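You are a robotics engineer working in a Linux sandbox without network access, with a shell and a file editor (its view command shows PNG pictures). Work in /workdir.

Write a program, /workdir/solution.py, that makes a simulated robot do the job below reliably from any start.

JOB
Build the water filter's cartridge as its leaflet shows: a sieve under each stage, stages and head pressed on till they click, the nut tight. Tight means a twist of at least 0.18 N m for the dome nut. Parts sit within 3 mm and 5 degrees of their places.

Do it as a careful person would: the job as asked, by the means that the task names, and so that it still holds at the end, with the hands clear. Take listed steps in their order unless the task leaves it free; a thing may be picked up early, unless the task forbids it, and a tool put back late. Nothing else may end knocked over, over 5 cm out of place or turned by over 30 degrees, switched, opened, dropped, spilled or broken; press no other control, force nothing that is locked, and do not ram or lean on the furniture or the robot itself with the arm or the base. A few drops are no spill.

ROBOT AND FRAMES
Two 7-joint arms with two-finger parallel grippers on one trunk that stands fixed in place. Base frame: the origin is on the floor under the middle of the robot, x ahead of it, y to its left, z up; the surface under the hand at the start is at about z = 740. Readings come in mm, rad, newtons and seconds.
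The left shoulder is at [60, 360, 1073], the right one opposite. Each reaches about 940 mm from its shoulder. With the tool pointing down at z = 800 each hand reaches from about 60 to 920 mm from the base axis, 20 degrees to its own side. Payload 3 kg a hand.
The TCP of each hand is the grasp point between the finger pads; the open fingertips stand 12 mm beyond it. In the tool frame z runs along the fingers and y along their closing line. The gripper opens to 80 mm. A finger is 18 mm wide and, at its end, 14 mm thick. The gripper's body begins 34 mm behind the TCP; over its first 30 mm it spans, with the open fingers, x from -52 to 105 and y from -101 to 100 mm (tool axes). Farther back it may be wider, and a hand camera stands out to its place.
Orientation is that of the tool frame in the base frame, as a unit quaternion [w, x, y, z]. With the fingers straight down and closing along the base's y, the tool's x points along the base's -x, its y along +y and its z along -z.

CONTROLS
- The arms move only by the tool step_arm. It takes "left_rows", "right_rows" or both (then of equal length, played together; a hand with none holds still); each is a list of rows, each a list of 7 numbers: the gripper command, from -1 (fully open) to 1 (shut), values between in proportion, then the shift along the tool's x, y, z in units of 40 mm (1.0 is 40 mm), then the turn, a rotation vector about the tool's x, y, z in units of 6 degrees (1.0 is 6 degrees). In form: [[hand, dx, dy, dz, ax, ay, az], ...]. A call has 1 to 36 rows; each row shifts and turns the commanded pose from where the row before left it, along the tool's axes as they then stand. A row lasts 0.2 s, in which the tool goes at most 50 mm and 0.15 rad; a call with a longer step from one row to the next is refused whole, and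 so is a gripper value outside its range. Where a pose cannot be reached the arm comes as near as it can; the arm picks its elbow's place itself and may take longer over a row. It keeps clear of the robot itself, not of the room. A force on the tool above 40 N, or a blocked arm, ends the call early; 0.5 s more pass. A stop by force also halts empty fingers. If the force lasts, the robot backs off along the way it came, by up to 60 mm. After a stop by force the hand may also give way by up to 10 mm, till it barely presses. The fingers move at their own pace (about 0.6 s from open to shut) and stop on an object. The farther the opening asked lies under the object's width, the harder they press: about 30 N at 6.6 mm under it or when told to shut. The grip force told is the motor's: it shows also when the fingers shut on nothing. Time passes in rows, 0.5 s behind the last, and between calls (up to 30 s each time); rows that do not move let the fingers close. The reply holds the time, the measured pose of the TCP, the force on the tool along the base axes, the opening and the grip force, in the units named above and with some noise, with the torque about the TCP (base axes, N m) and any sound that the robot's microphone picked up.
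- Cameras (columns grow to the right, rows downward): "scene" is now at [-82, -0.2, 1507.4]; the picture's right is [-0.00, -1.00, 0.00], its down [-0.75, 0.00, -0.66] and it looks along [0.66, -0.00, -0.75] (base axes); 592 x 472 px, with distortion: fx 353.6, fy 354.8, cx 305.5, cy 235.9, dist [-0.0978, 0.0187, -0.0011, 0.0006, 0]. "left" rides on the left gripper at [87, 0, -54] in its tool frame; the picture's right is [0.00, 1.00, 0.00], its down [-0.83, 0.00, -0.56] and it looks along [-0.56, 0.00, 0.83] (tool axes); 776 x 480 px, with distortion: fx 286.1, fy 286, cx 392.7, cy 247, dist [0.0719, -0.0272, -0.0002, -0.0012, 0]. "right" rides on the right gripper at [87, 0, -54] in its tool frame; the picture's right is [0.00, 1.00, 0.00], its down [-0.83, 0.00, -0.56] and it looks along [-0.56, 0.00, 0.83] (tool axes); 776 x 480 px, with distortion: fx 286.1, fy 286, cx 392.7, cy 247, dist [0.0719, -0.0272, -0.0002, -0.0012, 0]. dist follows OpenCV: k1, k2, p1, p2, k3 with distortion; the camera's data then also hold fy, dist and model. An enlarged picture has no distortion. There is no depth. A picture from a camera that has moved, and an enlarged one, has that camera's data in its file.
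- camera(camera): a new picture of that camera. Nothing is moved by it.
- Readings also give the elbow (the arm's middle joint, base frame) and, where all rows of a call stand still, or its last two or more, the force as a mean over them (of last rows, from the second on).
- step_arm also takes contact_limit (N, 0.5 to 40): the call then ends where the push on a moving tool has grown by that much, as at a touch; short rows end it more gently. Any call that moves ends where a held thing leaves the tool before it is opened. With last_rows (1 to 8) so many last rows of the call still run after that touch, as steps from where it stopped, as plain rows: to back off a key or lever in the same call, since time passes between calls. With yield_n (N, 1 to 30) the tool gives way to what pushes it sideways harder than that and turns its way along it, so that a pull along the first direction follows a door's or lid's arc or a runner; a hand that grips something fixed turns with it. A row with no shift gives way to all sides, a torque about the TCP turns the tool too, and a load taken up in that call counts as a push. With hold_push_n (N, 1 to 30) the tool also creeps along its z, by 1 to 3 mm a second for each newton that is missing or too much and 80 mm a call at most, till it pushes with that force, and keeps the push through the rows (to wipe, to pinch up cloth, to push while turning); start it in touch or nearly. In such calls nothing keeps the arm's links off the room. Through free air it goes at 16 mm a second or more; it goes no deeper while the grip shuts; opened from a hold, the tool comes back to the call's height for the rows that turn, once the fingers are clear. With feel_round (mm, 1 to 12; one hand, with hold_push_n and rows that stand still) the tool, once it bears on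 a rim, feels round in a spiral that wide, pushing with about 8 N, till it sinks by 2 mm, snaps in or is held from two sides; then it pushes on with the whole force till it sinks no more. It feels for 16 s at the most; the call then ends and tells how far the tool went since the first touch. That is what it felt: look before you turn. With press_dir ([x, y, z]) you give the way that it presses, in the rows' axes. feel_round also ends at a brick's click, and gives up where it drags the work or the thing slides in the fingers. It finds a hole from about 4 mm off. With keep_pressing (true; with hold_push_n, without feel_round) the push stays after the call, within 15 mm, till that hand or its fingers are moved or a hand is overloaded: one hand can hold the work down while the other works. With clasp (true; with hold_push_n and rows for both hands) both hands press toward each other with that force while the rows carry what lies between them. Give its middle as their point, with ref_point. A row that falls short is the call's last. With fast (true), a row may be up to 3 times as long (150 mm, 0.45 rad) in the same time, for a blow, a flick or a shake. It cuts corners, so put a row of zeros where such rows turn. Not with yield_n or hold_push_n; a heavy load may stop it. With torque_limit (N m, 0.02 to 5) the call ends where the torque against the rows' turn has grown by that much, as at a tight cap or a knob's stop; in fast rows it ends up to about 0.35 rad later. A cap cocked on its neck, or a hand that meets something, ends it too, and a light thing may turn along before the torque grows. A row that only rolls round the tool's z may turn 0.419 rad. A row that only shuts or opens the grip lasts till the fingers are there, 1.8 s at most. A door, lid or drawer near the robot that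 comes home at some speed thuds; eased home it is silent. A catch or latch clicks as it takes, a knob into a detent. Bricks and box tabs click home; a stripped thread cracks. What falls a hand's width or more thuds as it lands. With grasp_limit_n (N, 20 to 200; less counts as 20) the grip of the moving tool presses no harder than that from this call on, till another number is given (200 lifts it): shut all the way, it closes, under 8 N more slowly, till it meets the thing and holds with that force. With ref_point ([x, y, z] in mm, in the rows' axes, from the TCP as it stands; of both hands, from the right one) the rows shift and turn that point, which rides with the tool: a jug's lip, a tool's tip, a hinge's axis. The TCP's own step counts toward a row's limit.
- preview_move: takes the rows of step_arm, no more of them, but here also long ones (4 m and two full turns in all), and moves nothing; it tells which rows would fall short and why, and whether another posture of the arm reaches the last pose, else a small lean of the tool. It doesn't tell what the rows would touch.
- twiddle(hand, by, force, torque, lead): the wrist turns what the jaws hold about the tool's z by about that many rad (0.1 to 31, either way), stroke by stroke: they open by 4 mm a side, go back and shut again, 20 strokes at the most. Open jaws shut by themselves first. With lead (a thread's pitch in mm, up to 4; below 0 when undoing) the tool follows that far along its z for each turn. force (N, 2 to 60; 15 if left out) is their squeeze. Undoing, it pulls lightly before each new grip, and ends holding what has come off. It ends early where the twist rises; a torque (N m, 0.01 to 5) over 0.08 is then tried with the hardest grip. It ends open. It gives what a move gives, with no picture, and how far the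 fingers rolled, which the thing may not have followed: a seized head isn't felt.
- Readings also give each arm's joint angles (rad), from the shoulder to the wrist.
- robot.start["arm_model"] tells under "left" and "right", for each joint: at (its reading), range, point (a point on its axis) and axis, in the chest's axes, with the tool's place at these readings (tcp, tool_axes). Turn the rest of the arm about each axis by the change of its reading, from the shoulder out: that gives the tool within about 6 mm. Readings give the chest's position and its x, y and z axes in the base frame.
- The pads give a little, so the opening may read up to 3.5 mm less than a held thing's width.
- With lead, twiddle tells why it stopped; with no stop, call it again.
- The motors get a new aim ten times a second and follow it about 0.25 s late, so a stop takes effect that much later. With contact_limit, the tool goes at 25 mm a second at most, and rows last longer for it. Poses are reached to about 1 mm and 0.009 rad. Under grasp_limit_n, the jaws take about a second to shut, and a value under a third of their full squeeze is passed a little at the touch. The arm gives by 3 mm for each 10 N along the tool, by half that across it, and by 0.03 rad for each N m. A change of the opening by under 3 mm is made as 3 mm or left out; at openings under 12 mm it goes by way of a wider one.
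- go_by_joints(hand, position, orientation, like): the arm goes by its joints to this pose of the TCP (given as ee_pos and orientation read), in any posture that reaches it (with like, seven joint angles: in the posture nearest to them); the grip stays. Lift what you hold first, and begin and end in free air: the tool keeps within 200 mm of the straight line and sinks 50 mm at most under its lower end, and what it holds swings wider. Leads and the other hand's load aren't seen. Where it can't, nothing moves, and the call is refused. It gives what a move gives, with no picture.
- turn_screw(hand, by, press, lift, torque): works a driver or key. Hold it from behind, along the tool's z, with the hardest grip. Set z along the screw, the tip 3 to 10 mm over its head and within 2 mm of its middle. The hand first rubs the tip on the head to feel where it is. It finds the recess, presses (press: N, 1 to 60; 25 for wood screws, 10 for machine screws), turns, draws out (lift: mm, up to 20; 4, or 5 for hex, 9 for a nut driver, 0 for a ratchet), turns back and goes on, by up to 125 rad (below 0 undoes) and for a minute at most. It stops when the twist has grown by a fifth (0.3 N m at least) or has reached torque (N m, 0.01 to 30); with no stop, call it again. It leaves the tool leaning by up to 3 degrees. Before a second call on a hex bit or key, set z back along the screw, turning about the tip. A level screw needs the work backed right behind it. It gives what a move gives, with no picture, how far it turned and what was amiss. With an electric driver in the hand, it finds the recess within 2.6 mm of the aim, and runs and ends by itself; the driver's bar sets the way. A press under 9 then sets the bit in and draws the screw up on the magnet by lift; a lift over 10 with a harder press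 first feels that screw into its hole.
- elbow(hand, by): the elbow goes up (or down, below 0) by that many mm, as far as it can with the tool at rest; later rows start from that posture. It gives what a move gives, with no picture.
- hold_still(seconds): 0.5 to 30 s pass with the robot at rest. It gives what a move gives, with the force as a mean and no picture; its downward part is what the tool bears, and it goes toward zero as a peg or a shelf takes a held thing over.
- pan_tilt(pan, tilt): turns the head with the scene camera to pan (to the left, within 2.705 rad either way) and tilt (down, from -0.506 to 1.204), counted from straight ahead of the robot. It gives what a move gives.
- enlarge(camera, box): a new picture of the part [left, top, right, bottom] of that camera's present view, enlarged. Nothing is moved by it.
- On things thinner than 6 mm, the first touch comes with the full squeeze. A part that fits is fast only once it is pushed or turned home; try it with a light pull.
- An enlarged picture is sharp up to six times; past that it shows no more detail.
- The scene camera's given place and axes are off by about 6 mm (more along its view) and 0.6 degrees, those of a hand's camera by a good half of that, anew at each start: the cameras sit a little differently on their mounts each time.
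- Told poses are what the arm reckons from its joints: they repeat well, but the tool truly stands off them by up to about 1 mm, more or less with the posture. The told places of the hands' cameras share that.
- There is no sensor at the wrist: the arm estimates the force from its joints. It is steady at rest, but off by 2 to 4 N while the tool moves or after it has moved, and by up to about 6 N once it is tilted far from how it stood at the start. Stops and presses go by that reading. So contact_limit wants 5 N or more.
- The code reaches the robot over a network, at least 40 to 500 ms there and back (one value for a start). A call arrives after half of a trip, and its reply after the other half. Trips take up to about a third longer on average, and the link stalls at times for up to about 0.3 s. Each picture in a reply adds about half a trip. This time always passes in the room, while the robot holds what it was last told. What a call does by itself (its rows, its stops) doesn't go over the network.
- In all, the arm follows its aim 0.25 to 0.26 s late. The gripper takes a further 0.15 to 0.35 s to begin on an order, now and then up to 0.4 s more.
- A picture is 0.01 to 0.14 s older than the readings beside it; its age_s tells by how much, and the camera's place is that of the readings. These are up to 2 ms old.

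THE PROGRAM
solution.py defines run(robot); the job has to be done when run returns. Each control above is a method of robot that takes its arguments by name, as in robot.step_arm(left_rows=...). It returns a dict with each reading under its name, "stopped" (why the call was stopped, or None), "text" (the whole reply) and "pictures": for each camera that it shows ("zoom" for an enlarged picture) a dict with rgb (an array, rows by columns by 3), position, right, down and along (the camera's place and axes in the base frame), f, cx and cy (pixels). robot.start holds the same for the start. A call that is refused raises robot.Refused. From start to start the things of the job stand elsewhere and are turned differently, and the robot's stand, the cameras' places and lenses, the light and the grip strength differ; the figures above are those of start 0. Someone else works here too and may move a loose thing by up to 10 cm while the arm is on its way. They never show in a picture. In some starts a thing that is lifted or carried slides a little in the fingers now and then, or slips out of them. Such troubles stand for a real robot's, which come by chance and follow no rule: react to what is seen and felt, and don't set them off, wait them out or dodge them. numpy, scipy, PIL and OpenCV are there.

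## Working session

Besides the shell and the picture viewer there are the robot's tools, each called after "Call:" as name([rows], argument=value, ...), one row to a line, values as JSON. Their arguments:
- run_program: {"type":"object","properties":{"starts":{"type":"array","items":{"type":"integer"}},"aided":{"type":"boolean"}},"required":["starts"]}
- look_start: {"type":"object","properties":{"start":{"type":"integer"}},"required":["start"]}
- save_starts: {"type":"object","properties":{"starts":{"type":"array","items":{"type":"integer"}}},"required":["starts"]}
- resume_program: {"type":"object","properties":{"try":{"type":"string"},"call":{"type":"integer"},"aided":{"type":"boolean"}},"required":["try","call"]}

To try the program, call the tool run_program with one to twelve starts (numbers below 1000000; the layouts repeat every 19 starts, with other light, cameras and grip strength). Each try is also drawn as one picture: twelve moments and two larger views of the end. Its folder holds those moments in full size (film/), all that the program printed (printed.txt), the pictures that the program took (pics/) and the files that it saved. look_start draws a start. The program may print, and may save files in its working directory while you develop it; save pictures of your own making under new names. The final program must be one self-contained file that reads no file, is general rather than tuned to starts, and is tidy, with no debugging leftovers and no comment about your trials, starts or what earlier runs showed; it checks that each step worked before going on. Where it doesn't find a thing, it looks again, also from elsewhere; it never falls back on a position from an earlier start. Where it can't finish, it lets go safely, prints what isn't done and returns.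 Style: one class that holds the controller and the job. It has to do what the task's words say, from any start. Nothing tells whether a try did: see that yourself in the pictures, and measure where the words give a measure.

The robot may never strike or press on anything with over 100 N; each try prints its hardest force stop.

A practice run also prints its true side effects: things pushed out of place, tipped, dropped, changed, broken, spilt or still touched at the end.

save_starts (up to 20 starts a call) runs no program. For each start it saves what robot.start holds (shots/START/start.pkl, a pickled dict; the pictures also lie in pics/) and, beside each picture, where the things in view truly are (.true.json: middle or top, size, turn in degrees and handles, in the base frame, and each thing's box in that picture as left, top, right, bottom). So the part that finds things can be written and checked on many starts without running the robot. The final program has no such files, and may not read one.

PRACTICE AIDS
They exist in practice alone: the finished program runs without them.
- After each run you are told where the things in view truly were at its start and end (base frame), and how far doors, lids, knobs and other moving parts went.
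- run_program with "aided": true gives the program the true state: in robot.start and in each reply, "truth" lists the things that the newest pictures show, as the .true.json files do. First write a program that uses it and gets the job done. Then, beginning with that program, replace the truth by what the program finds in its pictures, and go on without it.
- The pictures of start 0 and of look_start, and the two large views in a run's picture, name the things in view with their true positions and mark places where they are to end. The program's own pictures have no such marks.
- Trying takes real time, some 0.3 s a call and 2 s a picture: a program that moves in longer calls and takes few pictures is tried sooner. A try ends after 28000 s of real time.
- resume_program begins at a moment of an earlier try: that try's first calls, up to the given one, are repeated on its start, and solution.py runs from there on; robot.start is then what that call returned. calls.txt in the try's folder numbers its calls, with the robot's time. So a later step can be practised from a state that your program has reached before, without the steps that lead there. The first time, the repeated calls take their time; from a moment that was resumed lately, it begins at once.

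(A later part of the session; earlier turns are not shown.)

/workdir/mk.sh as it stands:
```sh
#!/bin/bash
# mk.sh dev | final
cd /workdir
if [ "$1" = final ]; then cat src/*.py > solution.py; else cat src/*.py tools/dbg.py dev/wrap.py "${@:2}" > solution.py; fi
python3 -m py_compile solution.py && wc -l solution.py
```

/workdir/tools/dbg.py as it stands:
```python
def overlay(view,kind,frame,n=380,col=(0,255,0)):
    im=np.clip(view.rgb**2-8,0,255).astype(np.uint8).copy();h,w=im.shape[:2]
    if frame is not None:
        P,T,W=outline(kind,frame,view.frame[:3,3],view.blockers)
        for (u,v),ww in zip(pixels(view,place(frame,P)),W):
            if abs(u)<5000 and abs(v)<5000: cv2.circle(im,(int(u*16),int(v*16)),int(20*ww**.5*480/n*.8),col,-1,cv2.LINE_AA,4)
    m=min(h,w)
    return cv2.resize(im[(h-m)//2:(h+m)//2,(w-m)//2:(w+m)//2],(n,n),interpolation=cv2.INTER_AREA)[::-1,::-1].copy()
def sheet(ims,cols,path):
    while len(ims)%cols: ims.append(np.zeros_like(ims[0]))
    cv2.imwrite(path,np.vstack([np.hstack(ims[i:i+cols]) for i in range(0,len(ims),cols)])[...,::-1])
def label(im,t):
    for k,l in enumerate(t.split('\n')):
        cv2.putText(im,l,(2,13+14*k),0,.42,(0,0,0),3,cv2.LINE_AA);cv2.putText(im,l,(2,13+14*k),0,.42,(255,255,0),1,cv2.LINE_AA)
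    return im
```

View /tmp/a.png

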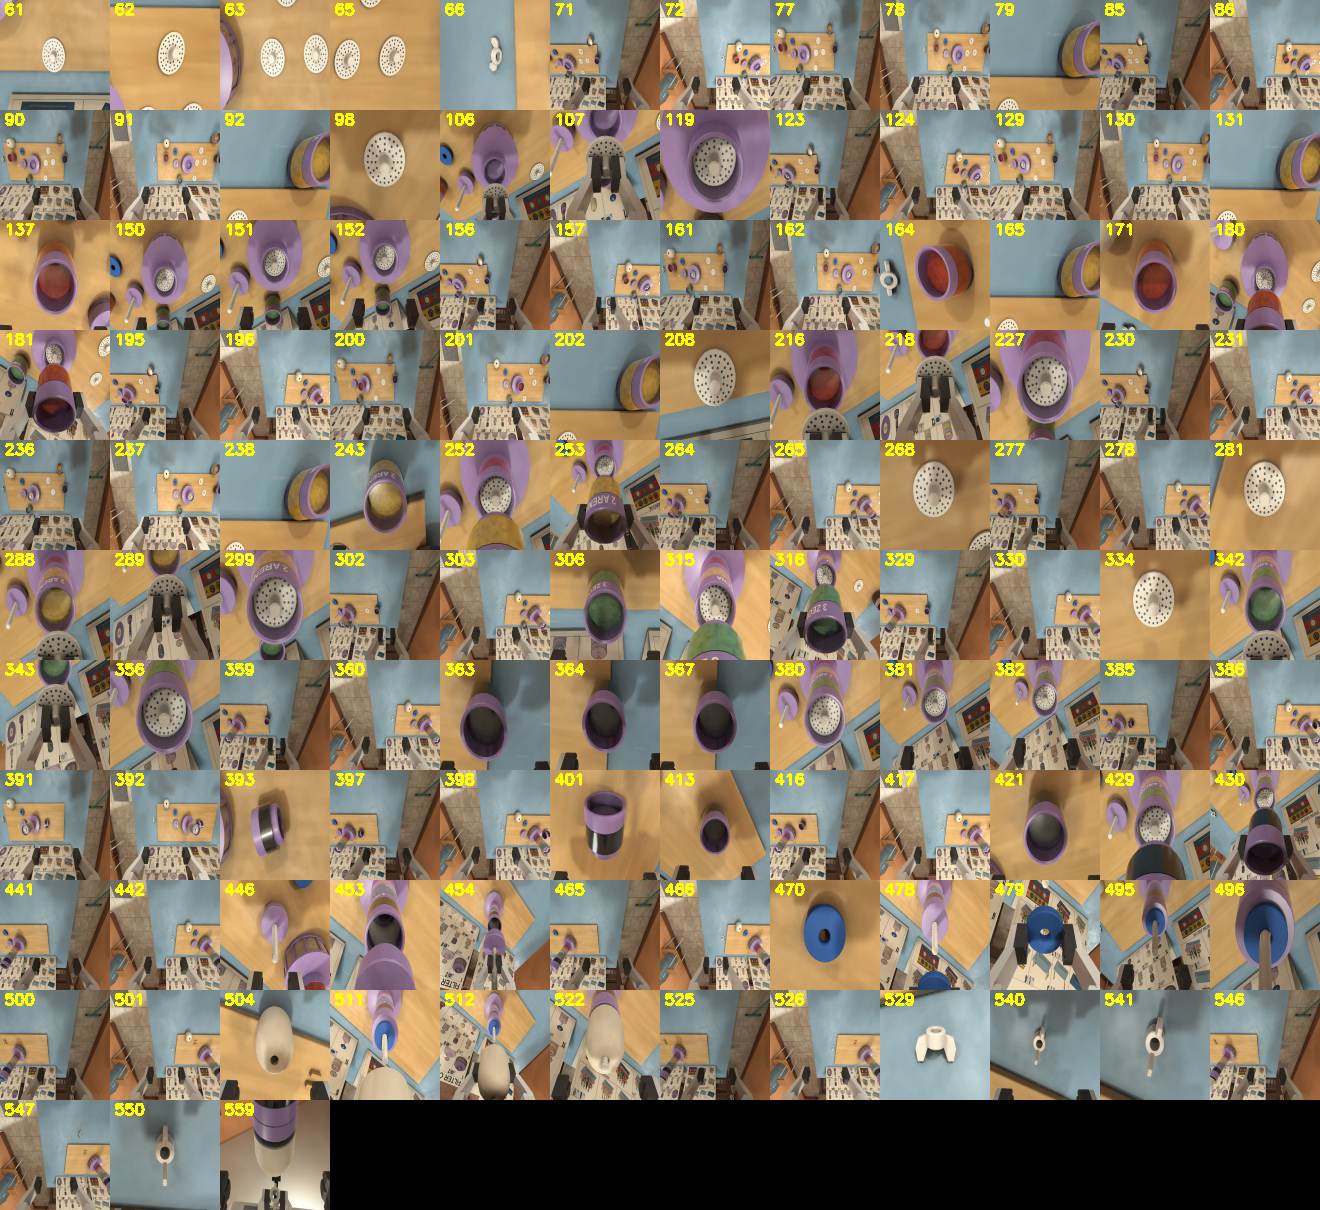

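```bash
cd /workdir && cat > solution.py <<'E'
def run(robot):
    s = robot.start
    for k in ("time", "stopped", "heard", "left_ee_pos", "left_ft_force", "left_grip_width", "right_ee_pos", "right_ft_force", "right_grip_width"):
        print(k, s.get(k))
E
sed -n '231,239p;436,446p' runs/040_start4019/calls.txt; grep -h -i -E "above 40|force stop|40 N|too (high|much)|limit" runs/03[3-8]_*/log.txt | grep -v -E "contact_limit|torque_limit" | head; for d in runs/03[0-8]_*; do [ -f $d/log.txt ] && grep -H -E "exceed|over the|above" $d/log.txt | grep -v "nut above" ; done | cut -c1-260 | head
```

```text
231 476.7 s hold_still
232 476.9 s enlarge
233 479.6 s step_arm
234 482.6 s step_arm
235 483.8 s step_arm
236 484.9 s step_arm
237 486.5 s step_arm
238 490.2 s step_arm
239 491.4 s hold_still
436 866.1 s step_arm
437 867.8 s step_arm
438 869.5 s step_arm
439 873.4 s step_arm
440 878.4 s step_arm
441 879.3 s step_arm
442 880.2 s step_arm
443 886.2 s step_arm
444 888.4 s step_arm
445 891.6 s step_arm
446 892.7 s hold_still
```

Call:
resume_program(try="040_start4019", call=236)

```text
start 4019: the program ran to its end; ended at 485 s after 0 calls; force stops 1, the hardest at 40 N; side effects: none; picture: runs/042_start4019/film.png
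truly, at the start (base frame, mm): sieve disc middle [627.0, 139.0, 758.0], turned -90.0 degrees; sieve disc middle [623.0, 224.0, 758.0], turned -90.0 degrees; sieve disc middle [543.0, 169.0, 758.0], turned -90.0 degrees; sieve disc middle [748.0, 128.0, 758.0], turned 94.0 degrees; rubber seal middle [547.0, -121.0, 762.0], turned -90.0 degrees; ceramic dome middle [497.0, -219.0, 774.0], turned -161.0 degrees; clay bead stage middle [588.0, -224.0, 775.0], turned 62.0 degrees; sand stage middle [463.0, 293.0, 763.0], turned -86.0 degrees; zeolite stage middle [748.0, -62.0, 775.0], turned -48.0 degrees; carbon stage middle [595.0, 350.0, 775.0], turned 20.0 degrees; cartridge head middle [632.0, -111.0, 793.0], turned -90.0 degrees; dome nut middle [601.0, -366.0, 748.0], turned -10.0 degrees; mineral stone cage middle [632.0, 14.0, 784.0], turned -90.0 degrees; filter parts board middle [632.0, 14.0, 750.0], turned -90.0 degrees; filter cartridge leaflet middle [910.0, -233.0, 873.0], turned -89.0 degrees
truly, at the end (base frame, mm): sieve disc middle [630.0, 14.0, 808.0], turned -61.0 degrees; sieve disc middle [623.0, 224.0, 758.0], turned -90.0 degrees; sieve disc middle [543.0, 170.0, 758.0], turned -90.0 degrees; sieve disc middle [631.0, 14.0, 844.0], turned 72.0 degrees; rubber seal middle [547.0, -121.0, 762.0], turned -90.0 degrees; ceramic dome middle [497.0, -219.0, 774.0], turned -161.0 degrees; clay bead stage middle [631.0, 14.0, 829.0], turned 148.0 degrees; sand stage middle [631.0, 14.0, 864.0], turned -103.0 degrees; zeolite stage middle [748.0, -62.0, 775.0], turned -48.0 degrees; carbon stage middle [595.0, 350.0, 775.0], turned 20.0 degrees; cartridge head middle [632.0, -111.0, 793.0], turned -90.0 degrees; dome nut middle [601.0, -366.0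, 748.0], turned -10.0 degrees; mineral stone cage middle [631.0, 14.0, 784.0], turned -90.0 degrees; filter parts board middle [632.0, 14.0, 750.0], turned -90.0 degrees; syrup stand leaflet middle [906.0, 239.0, 873.0], turned -90.0 degrees
time 484.9
stopped None
heard None
left_ee_pos [543.0, 168.9, 767.5]
left_ft_force [0.2, 0.0, 0.8]
left_grip_width 43.3
right_ee_pos [401.0, -449.5, 1099.5]
right_ft_force [-0.3, 0.3, 1.2]
right_grip_width 79.8
```

Call:
resume_program(try="040_start4019", call=233)

```text
start 4019: the program ran to its end; ended at 480 s after 0 calls; force stops 0; side effects: none; picture: runs/043_start4019/film.png
truly, at the start (base frame, mm): sieve disc middle [627.0, 139.0, 758.0], turned -90.0 degrees; sieve disc middle [623.0, 224.0, 758.0], turned -90.0 degrees; sieve disc middle [543.0, 169.0, 758.0], turned -90.0 degrees; sieve disc middle [748.0, 128.0, 758.0], turned 94.0 degrees; rubber seal middle [547.0, -121.0, 762.0], turned -90.0 degrees; ceramic dome middle [497.0, -219.0, 774.0], turned -161.0 degrees; clay bead stage middle [588.0, -224.0, 775.0], turned 62.0 degrees; sand stage middle [463.0, 293.0, 763.0], turned -86.0 degrees; zeolite stage middle [748.0, -62.0, 775.0], turned -48.0 degrees; carbon stage middle [595.0, 350.0, 775.0], turned 20.0 degrees; cartridge head middle [632.0, -111.0, 793.0], turned -90.0 degrees; dome nut middle [601.0, -366.0, 748.0], turned -10.0 degrees; mineral stone cage middle [632.0, 14.0, 784.0], turned -90.0 degrees; filter parts board middle [632.0, 14.0, 750.0], turned -90.0 degrees; filter cartridge leaflet middle [910.0, -233.0, 873.0], turned -89.0 degrees
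truly, at the end (base frame, mm): sieve disc middle [630.0, 14.0, 808.0], turned -61.0 degrees; sieve disc middle [623.0, 224.0, 758.0], turned -90.0 degrees; sieve disc middle [543.0, 169.0, 758.0], turned -90.0 degrees; sieve disc middle [631.0, 14.0, 844.0], turned 72.0 degrees; rubber seal middle [547.0, -121.0, 762.0], turned -90.0 degrees; ceramic dome middle [497.0, -219.0, 774.0], turned -161.0 degrees; clay bead stage middle [631.0, 14.0, 829.0], turned 148.0 degrees; sand stage middle [631.0, 14.0, 864.0], turned -103.0 degrees; zeolite stage middle [748.0, -62.0, 775.0], turned -48.0 degrees; carbon stage middle [595.0, 350.0, 775.0], turned 20.0 degrees; cartridge head middle [632.0, -111.0, 793.0], turned -90.0 degrees; dome nut middle [601.0, -366.0, 748.0], turned -10.0 degrees; mineral stone cage middle [631.0, 14.0, 784.0], turned -90.0 degrees; filter parts board middle [632.0, 14.0, 750.0], turned -90.0 degrees; syrup stand leaflet middle [906.0, 239.0, 873.0], turned -90.0 degrees
time 479.6
stopped None
heard None
left_ee_pos [543.4, 169.0, 802.6]
left_ft_force [0.9, -1.0, 0.8]
left_grip_width 33.3
right_ee_pos [400.9, -449.6, 1099.5]
right_ft_force [-0.2, -0.2, 0.6]
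right_grip_width 79.8
```

```bash
cd /workdir && sed -n 1,58p solution.py; grep -n -A22 "pick sieve" runs/041_start4019/log.txt | sed -n 1,30p | cut -c1-220; grep -n -A40 "press_on sand" runs/041_start4019/log.txt | tail -24 | cut -c1-220
```

```text
def run(robot):
    s = robot.start
    for k in ("time", "stopped", "heard", "left_ee_pos", "left_ft_force", "left_grip_width", "right_ee_pos", "right_ft_force", "right_grip_width"):
        print(k, s.get(k))
87:[199s c75] pick sieve
88-[199s c75]  plan sieve ('left', 'w', 11.0, 'open', 33, 'lean', 0, 'slope', 1, 'heading', -60, 'tilt', None, 'spare', 0) 0.1s
89-[203s c76]     step l 11  [626.2 139.4 828.3] F [0.5 0.2 0.1] Mz 0.0 0.02 w 33.1 0  
90-[204s c77]     hold_still None
91-[204s c78]   seek#37 inspect sieve mark 0.82 score 2102 at [628.  138.9 752.3] tilt 0.1 vs guess [ 0.2 -0.2  0.1]
92-[208s c79]     step l 1  [625.6 137.3 803.4] F [-0.5 -0.2  0.7] Mz 0.06 0.03 w 33.1 0  
93-[209s c80]     step l 1  [628.2 139.1 802.7] F [-0.2 -0.3  0.3] Mz 0.0 0.02 w 33.1 0  
94-[211s c81]     step l 8 {'contact_limit': 9} [627.7 138.9 767.5] F [ 0.3 -0.4  2. ] Mz 0.08 0.05 w 33.1 0  
95-[213s c82]     step l 1  [627.7 138.9 767.5] F [ 0.4 -0.2  1.7] Mz 0.08 0.02 w 10.9 33  
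96-[214s c83]     step l 5  [627.9 139.1 817.1] F [1.4 0.1 0.5] Mz 0.03 0.03 w 10.9 32  
97-[216s c84]     step l 5  [632.7  14.1 876.5] F [ 1.7 -1.3  0.9] Mz 0.02 0.04 w 10.9 33  
98-[217s c85]     hold_still None
99-[217s c86]  tower#38 cage [632.3  14.3 751.9] 0.71
100-[217s c87]   conf#39 see_load sieve mark 0.66 at [633.3  14.1 860.9] tilt 0.7 vs guess [ 0.8  0.1 -0.6] 1
101-[217s c87]  load [-0.4  0.4 15.7] axis [-0.004, -0.002, -1.0]
102-[220s c88]     step l 2  [631.5  14.1 846.8] F [-0.7 -0.1  0.9] Mz 0.01 0.05 w 10.9 33  
103-[222s c89]     step l 5 {'contact_limit': 7} [631.3  14.  834.6] F [0.4 0.6 0.9] Mz 0.08 0.04 w 10.9 33  
104-[222s c90]     step l 1 {'contact_limit': 7} [631.3  14.1 834.6] F [0.3 0.4 1. ] Mz 0.08 0.06 w 10.9 33  
105-[225s c91]     step l 10 {'contact_limit': 7} [632.6  14.5 817.6] F [0.1 0.4 6.8] Mz 0.15 0.05 w 10.9 33  
106-[227s c92]     step l 1  [632.4  14.4 817.6] F [ 0.3 -0.6  0.8] Mz 0.12 0.05 w 17.8 0  
107-[229s c93]     step l 5  [632.   14.5 869.5] F [-0.2 -0.8  0.3] Mz -0.05 0.03 w 17.9 0  
108-[230s c94]     hold_still None
109-[230s c95]   conf#40 is_seated sieve mark 0.64 at [633.1  14.8 802. ] tilt 0.6 vs guess [ 0.8  0.5 -0.1] 1
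--
160:[313s c140] pick sieve
161-[313s c140]  plan sieve ('left', 'w', 11.0, 'open', 33, 'lean', 0, 'slope', 2, 'heading', 2, 'tilt', None, 'spare', 0) 0.1s
162-[317s c141]     step l 13  [753.6 128.5 829.5] F [0.1 0.1 2.1] Mz 0.05 -0.1 w 32.5 0  
163-[318s c142]     hold_still None
164-[318s c143]   seek#46 inspect sieve mark 0.82 score 2160 at [748.9 128.2 752.2] tilt 0.3 vs guess [-0.3  0.6 -0.5]
165-[322s c144]     step l 1  [751.2 130.6 803.6] F [ 1.3 -1.2  1. ] Mz -0.01 -0.12 w 32.5 0  
260-[480s c229]     hold_still None
261-[480s c230]  tower#60 sand stage [634.4  13.9 841.3] 0.85
262-[480s c231]   conf#61 see_load sieve mark 0.68 at [632.4  15.3 933.2] tilt 0.3 vs guess [-0.1  0.8  0.2] 0
263-[480s c231]  load [ 0.1  0.6 16.3] axis [-0.001, -0.004, -1.0]
264-[483s c232]     step l 3  [633.5  13.9 919.2] F [ 0.9 -0.5  1.2] Mz 0.06 0.01 w 10.9 33  
265-[485s c233]     step l 4 {'contact_limit': 7} [633.6  13.9 906.4] F [-1.2  0.1  1.5] Mz 0.06 0.02 w 10.9 33  
266-[486s c234]     step l 1 {'contact_limit': 7} [633.7  13.2 906.7] F [-1.   0.5  1.6] Mz 0.03 0.03 w 10.9 33  
267-[486s c235]     step l 1 {'contact_limit': 7} [633.7  13.  905.7] F [-0.5  0.2  0.9] Mz 0.05 0.02 w 10.9 33  
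268-[487s c236]     step l 1 {'contact_limit': 7} [634.6  13.  905.4] F [-1.3  0.9  0.9] Mz 0.05 0.03 w 10.9 33  
269-[488s c237]     step l 1 {'contact_limit': 7} [634.6  12.9 905.4] F [-1.2  1.   0.7] Mz 0.04 0.03 w 10.9 33  
270-[491s c238]     step l 11 {'contact_limit': 7} [634.6  13.4 889.1] F [-1.4  2.5  6.8] Mz 0.09 0.01 w 10.9 33  
271-[497s c239]     step l 1  [634.5  13.4 889. ] F [0.2 1.5 0.5] Mz 0.08 0.02 w 18.4 0  
272-[499s c240]     step l 5  [633.9  13.9 940.7] F [-0.2  0.2  0.9] Mz -0.02 0.0 w 18.5 0  
273-[500s c241]     hold_still None
274-[500s c242]   conf#62 is_seated sieve mark 0.65 at [634.9  13.6 872.4] tilt 0.4 vs guess [ 0.6 -0.3  0.4] 0
275-[500s c242] DONE lay_in sieve
276-[503s c243]     step l 12  [ 401.5  452.2 1099.3] F [ 0.8 -0.8  0.2] Mz 0.04 0.04 w 18.5 0  
277-[503s c243] press_on zeolite stage
278-[505s c244]     hold_still None
279-[505s c246] pick zeolite stage
280-[505s c246]  plan zeolite stage ('right', 'w', 58.0, 'open', 80, 'lean', 0, 'slope', 0, 'heading', 0, 'tilt', None, 'spare', 0) 0.2s
281-[509s c247]     step r 13  [748.2 -61.7 844.5] F [-0.5  1.3  0.2] Mz 0.05 0.05 w 80.0 0  
282-[510s c248]     hold_still None
283-[510s c249]   seek#63 inspect zeolite stage mark 0.76 score 7421 at [748.5 -61.9 752.5] tilt 0.0 vs guess [0.2 0.8 0.5]
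```

Call:
resume_program(try="040_start4019", call=235)

```text
start 4019: the program ran to its end; ended at 484 s after 0 calls; force stops 1, the hardest at 40 N; side effects: none; picture: runs/044_start4019/film.png
truly, at the start (base frame, mm): sieve disc middle [627.0, 139.0, 758.0], turned -90.0 degrees; sieve disc middle [623.0, 224.0, 758.0], turned -90.0 degrees; sieve disc middle [543.0, 169.0, 758.0], turned -90.0 degrees; sieve disc middle [748.0, 128.0, 758.0], turned 94.0 degrees; rubber seal middle [547.0, -121.0, 762.0], turned -90.0 degrees; ceramic dome middle [497.0, -219.0, 774.0], turned -161.0 degrees; clay bead stage middle [588.0, -224.0, 775.0], turned 62.0 degrees; sand stage middle [463.0, 293.0, 763.0], turned -86.0 degrees; zeolite stage middle [748.0, -62.0, 775.0], turned -48.0 degrees; carbon stage middle [595.0, 350.0, 775.0], turned 20.0 degrees; cartridge head middle [632.0, -111.0, 793.0], turned -90.0 degrees; dome nut middle [601.0, -366.0, 748.0], turned -10.0 degrees; mineral stone cage middle [632.0, 14.0, 784.0], turned -90.0 degrees; filter parts board middle [632.0, 14.0, 750.0], turned -90.0 degrees; filter cartridge leaflet middle [910.0, -233.0, 873.0], turned -89.0 degrees
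truly, at the end (base frame, mm): sieve disc middle [623.0, 224.0, 758.0], turned -90.0 degrees; sieve disc middle [543.0, 170.0, 758.0], turned -90.0 degrees; rubber seal middle [547.0, -121.0, 762.0], turned -90.0 degrees; ceramic dome middle [497.0, -219.0, 774.0], turned -161.0 degrees; clay bead stage middle [631.0, 14.0, 829.0], turned 148.0 degrees; sand stage middle [631.0, 14.0, 864.0], turned -103.0 degrees; zeolite stage middle [748.0, -62.0, 775.0], turned -48.0 degrees; carbon stage middle [595.0, 350.0, 775.0], turned 20.0 degrees; cartridge head middle [632.0, -111.0, 793.0], turned -90.0 degrees; dome nut middle [601.0, -366.0, 748.0], turned -10.0 degrees; mineral stone cage middle [631.0, 14.0, 784.0], turned -90.0 degrees; filter parts board middle [632.0, 14.0, 750.0], turned -90.0 degrees; syrup stand leaflet middle [906.0, 239.0, 873.0], turned -90.0 degrees
time 483.8
stopped stopped in row 1 (left hand): the force on the tool passed its limit at 40 N (the readings are from after the stop); the commanded pose is now the measured one
heard None
left_ee_pos [543.0, 168.9, 767.6]
left_ft_force [0.2, 0.0, 0.9]
left_grip_width 21.3
right_ee_pos [401.0, -449.5, 1099.5]
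right_ft_force [-0.3, 0.5, 1.1]
right_grip_width 79.8
```

```bash
cd /workdir && sed -n 1,58p dev/final_v10.py; sed -n 722,847p dev/final_v10.py
```

```text
"""Builds the water filter's cartridge on its stone cage, step by step as the leaflet shows.

Lengths are in mm. A pose is a 4 x 4 matrix in the base frame. A part's own frame has
its origin in the middle of its foot and z along its axis, toward its top.
"""
from copy import copy
from functools import lru_cache
from itertools import islice, product
from types import SimpleNamespace as Record

import cv2
import numpy as np
from scipy.ndimage import gaussian_filter1d
from scipy.spatial import ConvexHull
from scipy.spatial.transform import Rotation

X, Y, Z = np.eye(3)
HANDS = ("left", "right")
OTHER = {"left": "right", "right": "left"}
DOWN = np.diag([-1., 1., -1.])
TABLE, BOARD = 740, 752

# The stages from the bottom up (leaflet steps 3, 5, 7 and 9), with the colours of their fillings.
STAGES = {"clay stage": "red", "sand stage": "yellow", "zeolite stage": "green", "carbon stage": "black"}


def spigot():
    return [(19.5, 10, "purple"), (19.5, 0, "purple"), (23.2, 0, "purple"), (24.5, 1.2, "purple")]


def socket(floor, colour):
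    return [(29, floor + 14.4, "purple"), (28.4, floor + 15, "purple"), (26.6, floor + 15, "purple"),
            (25.1, floor + 13.5, "purple"), (25.1, floor, colour), (0, floor, None)]


# Half sections of the parts: radius, height, and the colour of the face that begins there.
SECTIONS = {
    "cage": [(0, 0, None), (61.9, 0, None), (61.9, 44, "purple"), (29, 50, "purple")] + socket(50, "purple"),
    "sieve": [(0, 0, "white"), (23.7, 0, "white"), (23.7, 2, "white"), (6, 2, "white"), (6, 11.5, "white"),
              (5, 12.5, "white"), (0, 12.5, None)],
    "head": [(0, 10, "purple")] + spigot() + [
        (24.5, 10, "purple"), (28.85, 10, "purple"), (28.85, 23.9, "purple"), (27.9, 24.9, "purple"),
        (4.95, 25, "white"), (4.95, 81.7, "white"), (3.9, 83, "white"), (0, 83, None)],
    "seal": [(6.5, 0, "blue"), (20.9, 0, "blue"), (20.9, 4.6, "blue"), (20.5, 5, "blue"), (6.5, 5, "blue"),
             (5.5, 4, "blue"), (5.5, 1, "blue")],
    "dome": [(8, 0, "white"), (28.2, 0, "white"), (28.9, .9, "white"), (28.95, 24, "white"), (27.3, 32, "white"),
             (23.2, 39.3, "white"), (16, 44, "white"), (5.6, 45.2, None), (5.6, 2, None)],
    "nut": [(5.9, 0, "white"), (9.85, 0, "white"), (9.85, 9.3, "white"), (9.4, 10, "white"), (5.25, 10, None),
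            (5.25, .6, "white")],
    **{name: [(0, 10, colour)] + spigot() + [(24.5, 10, colour), (29, 10, colour), (29, 30.5, "purple")]
       + socket(30.5, colour) for name, colour in STAGES.items()},
}
WING = np.array([(9.5, 2.7), (18.15, 4.8), (20.85, 11.5), (19.1, 20.5), (13.1, 20.5), (7.4, 10)])
WING_HALF = 2.13
SEAL_STAND = (-15, -11, -8), (15, 11, 0)  # the two small blocks of the board that the seal lies on


# ---------------------------------------------------------------- poses
    forearm = [wrist + a * back + b * bulge for a, b in ((0, 0), (0, 78), (70, 80), (140, 70), (210, 35), (280, 0))]
    flange = place(tool, [(60, 0, -122), (-60, 0, -122)])
    return np.vstack([column, (column[2] + wrist) / 2, forearm, points[3], flange])


def fingers(opening):
    half = opening / 2
    return [((-x, min(side * half, side * (half + thick)), near), (x, max(side * half, side * (half + thick)), far))
            for side in (1, -1) for x, thick, near, far in ((9, 14, -8, 12), (10, 21, -17, -8), (11, 27, -34, -17))]


HAND_BODY = [((-22, -101, -50), (22, 101, -34)), ((-31, -101, -100), (31, 101, -50)),
             ((-52, -18, -90), (-30, 18, -48)), ((30, -26, -100), (105, 26, -54))]


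@lru_cache(None)
def hand_points(opening):
    """Points on the fingers and the hand's body (tool frame), and the room that each is to keep."""
    near = np.vstack([surface(box, 7) for box in fingers(opening)])
    far = np.vstack([surface(box, 13) for box in HAND_BODY])
    return np.vstack([near, far]), np.r_[np.full(len(near), 1.5), np.full(len(far), 6)]


def clearance(solids, points, room=0):
    """For each set of points: the least room that is left over to any of the solids."""
    gaps = [np.min(distance(solid, local(at, points)) - room, -1) for solid, at in solids]
    return np.min(gaps + [np.full(np.shape(points)[:-2], 999.)], 0)


# ---------------------------------------------------------------- ways to hold the parts

ORDER = [kind for stage in STAGES for kind in ("sieve", stage)] + ["head", "seal", "dome", "nut"]
ON_STUD = {"seal": 25, "dome": 30, "nut": 75.2}  # heights of their places above the head's foot
PITCH = 1.5
TIGHT = .34  # N m, safely over the 0.18 that is asked
SHIFTS = [0 * X, 0 * X, .8 * X, .7 * Y - .4 * X, -.7 * Y - .4 * X]  # where a part is tried, in turn
ANY_SPIN, ANY_LEAN = range(0, 360, 15), range(-170, 171, 5)
FROM_BELOW = [lean for lean in ANY_LEAN if abs(lean) > 60]
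EASY_FIRST = sorted(range(-165, 181, 15), key=abs)  # the tool's headings, counted from the arm's own

# For each kind: the spot that is gripped (x and z), how far beyond the TCP it lies, the width there,
# the tool's spins about the part and its leans about the closing line, and the leans with which the
# part can go onto the cartridge. The other grips serve to move a part or to stand it up.
GRIPS = {
    "sieve": [((0, 9), 7, 11, ANY_SPIN, [0], [0]), ((0, 1), 4, 47.5, ANY_SPIN, FROM_BELOW, [])],
    "head": [((0, 51), 4, 10, ANY_SPIN, ANY_LEAN, range(-35, 11))],
    "seal": [((0, 4), 9, 41.8, ANY_SPIN, [0], [0]), ((0, 2.5), 4, 41.8, ANY_SPIN, ANY_LEAN, [])],
    "dome": [((0, 18), 4, 58, ANY_SPIN, ANY_LEAN, range(-35, 11))],
    "nut": [((0, 6.5), 7, 19, (0, 180), [0], [0]), ((0, 11.5), 4, 41.7, (90, 270), ANY_LEAN, []),
            *(((x, 17), 4, 4.3, (0, 180), range(-10, 11, 10), []) for x in (-20, 20))],
    **{name: [((0, 32), 4, 58, ANY_SPIN, ANY_LEAN, range(-35, 11)), ((0, 17), 4, 58, ANY_SPIN, FROM_BELOW, [])]
       for name in STAGES},
}


def squared(kind, frame, up=Z):
    """The same pose, with a round part turned about its axis so that its y is level, and the seal face up."""
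    if kind == "nut":
        return frame
    axis = frame[:3, 2] * (-1 if kind == "seal" and frame[:3, 2] @ up < 0 else 1)
    level = unit(np.cross(Z, axis) if 1 < angle(axis, Z) < 179 else np.cross(axis, X))
    foot = place(frame, shape(kind).middle) - axis * shape(kind).middle[2]
    return pose(foot, np.stack([np.cross(level, axis), level, axis], 1))


def alike(kind, frame, like):
    """The same pose of a part, named so that its axes lie nearest to those of another."""
    frame = squared(kind, frame, like[:3, 2])
    if kind == "nut":
        return frame if frame[:3, 0] @ like[:3, 0] > 0 else frame @ pose(rotation=turn(Z, 180))
    return pose(frame[:3, 3], swing(like[:3, 2], frame[:3, 2]) @ like[:3, :3])


def tool_on(frame, grip, floor):
    """The tool's pose for a grip on a part, lifted so that the fingertips clear the floor; None if
    the pads would then miss the spot."""
    tool = backed(frame @ grip.spot, grip.sink)
    tips = place(tool, surface(fingers(grip.opening)[0], 7) * [[[1, 1, 1]], [[1, -1, 1]]]).reshape(-1, 3)
    tool = raised(tool, max(np.max(floor(tips) + 1.8 - tips[:, 2]), 0))
    x, _, z = local(tool, (frame @ grip.spot)[:3, 3])
    return tool if abs(x) < 7.6 and z < 9.9 else None


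def fetching(tool):
    """The stops on the way to a grip and up again."""
    return [backed(tool, 60), tool, raised(tool, 50)]


def grips_on(kind, frame, play):
    """The grips on a part that come from above, with the fingers opened by play mm more than needed."""
    for (x, z), sink, width, spins, leans, final in GRIPS[kind]:
        for spin, lean in product(spins, leans):
            rotation = turn(Z, spin) @ turn(Y, lean) @ DOWN
            _, closing, along = frame[2, :3] @ rotation
            if along < -.5 and abs(closing) < .6:
                yield Record(spot=pose([x, 0, z], rotation), sink=sink, width=width, least=.72 * width - 2,
                             opening=min(width + play, 80), lean=lean, final=lean in final, rough=False)


def rough_grips_on(kind, frame, play):
    """Grips round a small part as a whole, which leave it to turn between the fingers as it will."""
    model = shape(kind)
    headings = np.arange(0, 360, 7.5) if model.reach < 25 else ()
    for heading, lean, shift in product(headings, range(-60, 61, 10), (0, -3, 3)):
        shift -= 4 * np.sign(lean)  # the lower corner of a leaning fingertip is to come beside the part
        spot = pose(.75 * model.middle, frame[:3, :3].T @ turn(Z, heading)) @ pose(shift * X, turn(Y, lean) @ DOWN)
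        width = 2 * abs(local(spot, model.hull)[:, 1]).max()
        yield Record(spot=spot, sink=6, width=width, least=2, opening=width + play, lean=lean, final=False, rough=True)


def bite(kind, in_hand):
    """How far the fingertips reach past the widest place of a part between them."""
    x, y, z = place(in_hand, shape(kind).skin).T
    return 12 - max(z[np.argmax(side * y - .15 * z - 99 * (abs(x) > 8))] for side in (1, -1))


# What is tried for a part, in turn: the grips, the fingers' play, the spare room round the hand, and
# the tilts with which the part may be set down (None: it goes straight onto the cartridge).
STANDING, LYING = [*range(0, 45, 5)], [*range(45, 131, 15)]
EASY = [(grips_on, 22, 14, [None]), (grips_on, 10, 14, [None])]
ASIDE = [(grips_on, 22, 6, range(0, 31, 10)), (grips_on, 8, 4, range(0, 31, 10))]
RESORTS = [*EASY, (grips_on, 22, 4, [None]), (grips_on, 8, 4, [None]), *ASIDE, (grips_on, 8, 0, [None]),
           (grips_on, 8, 2, STANDING), (rough_grips_on, 8, 4, [40]), (grips_on, 8, 2, LYING),
           (grips_on, 8, -3, STANDING + LYING), (rough_grips_on, 8, -3, [40, 120]),
           (grips_on, 8, -7, STANDING + LYING), (rough_grips_on, 8, -7, [40, 120])]
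```

```bash
cd /workdir && ./mk.sh final && md5sum solution.py dev/final_v10.py
```

```text
1778 solution.py
b8a5c9cee8a476b2540e8877fb6c1210  solution.py
b8a5c9cee8a476b2540e8877fb6c1210  dev/final_v10.py
```

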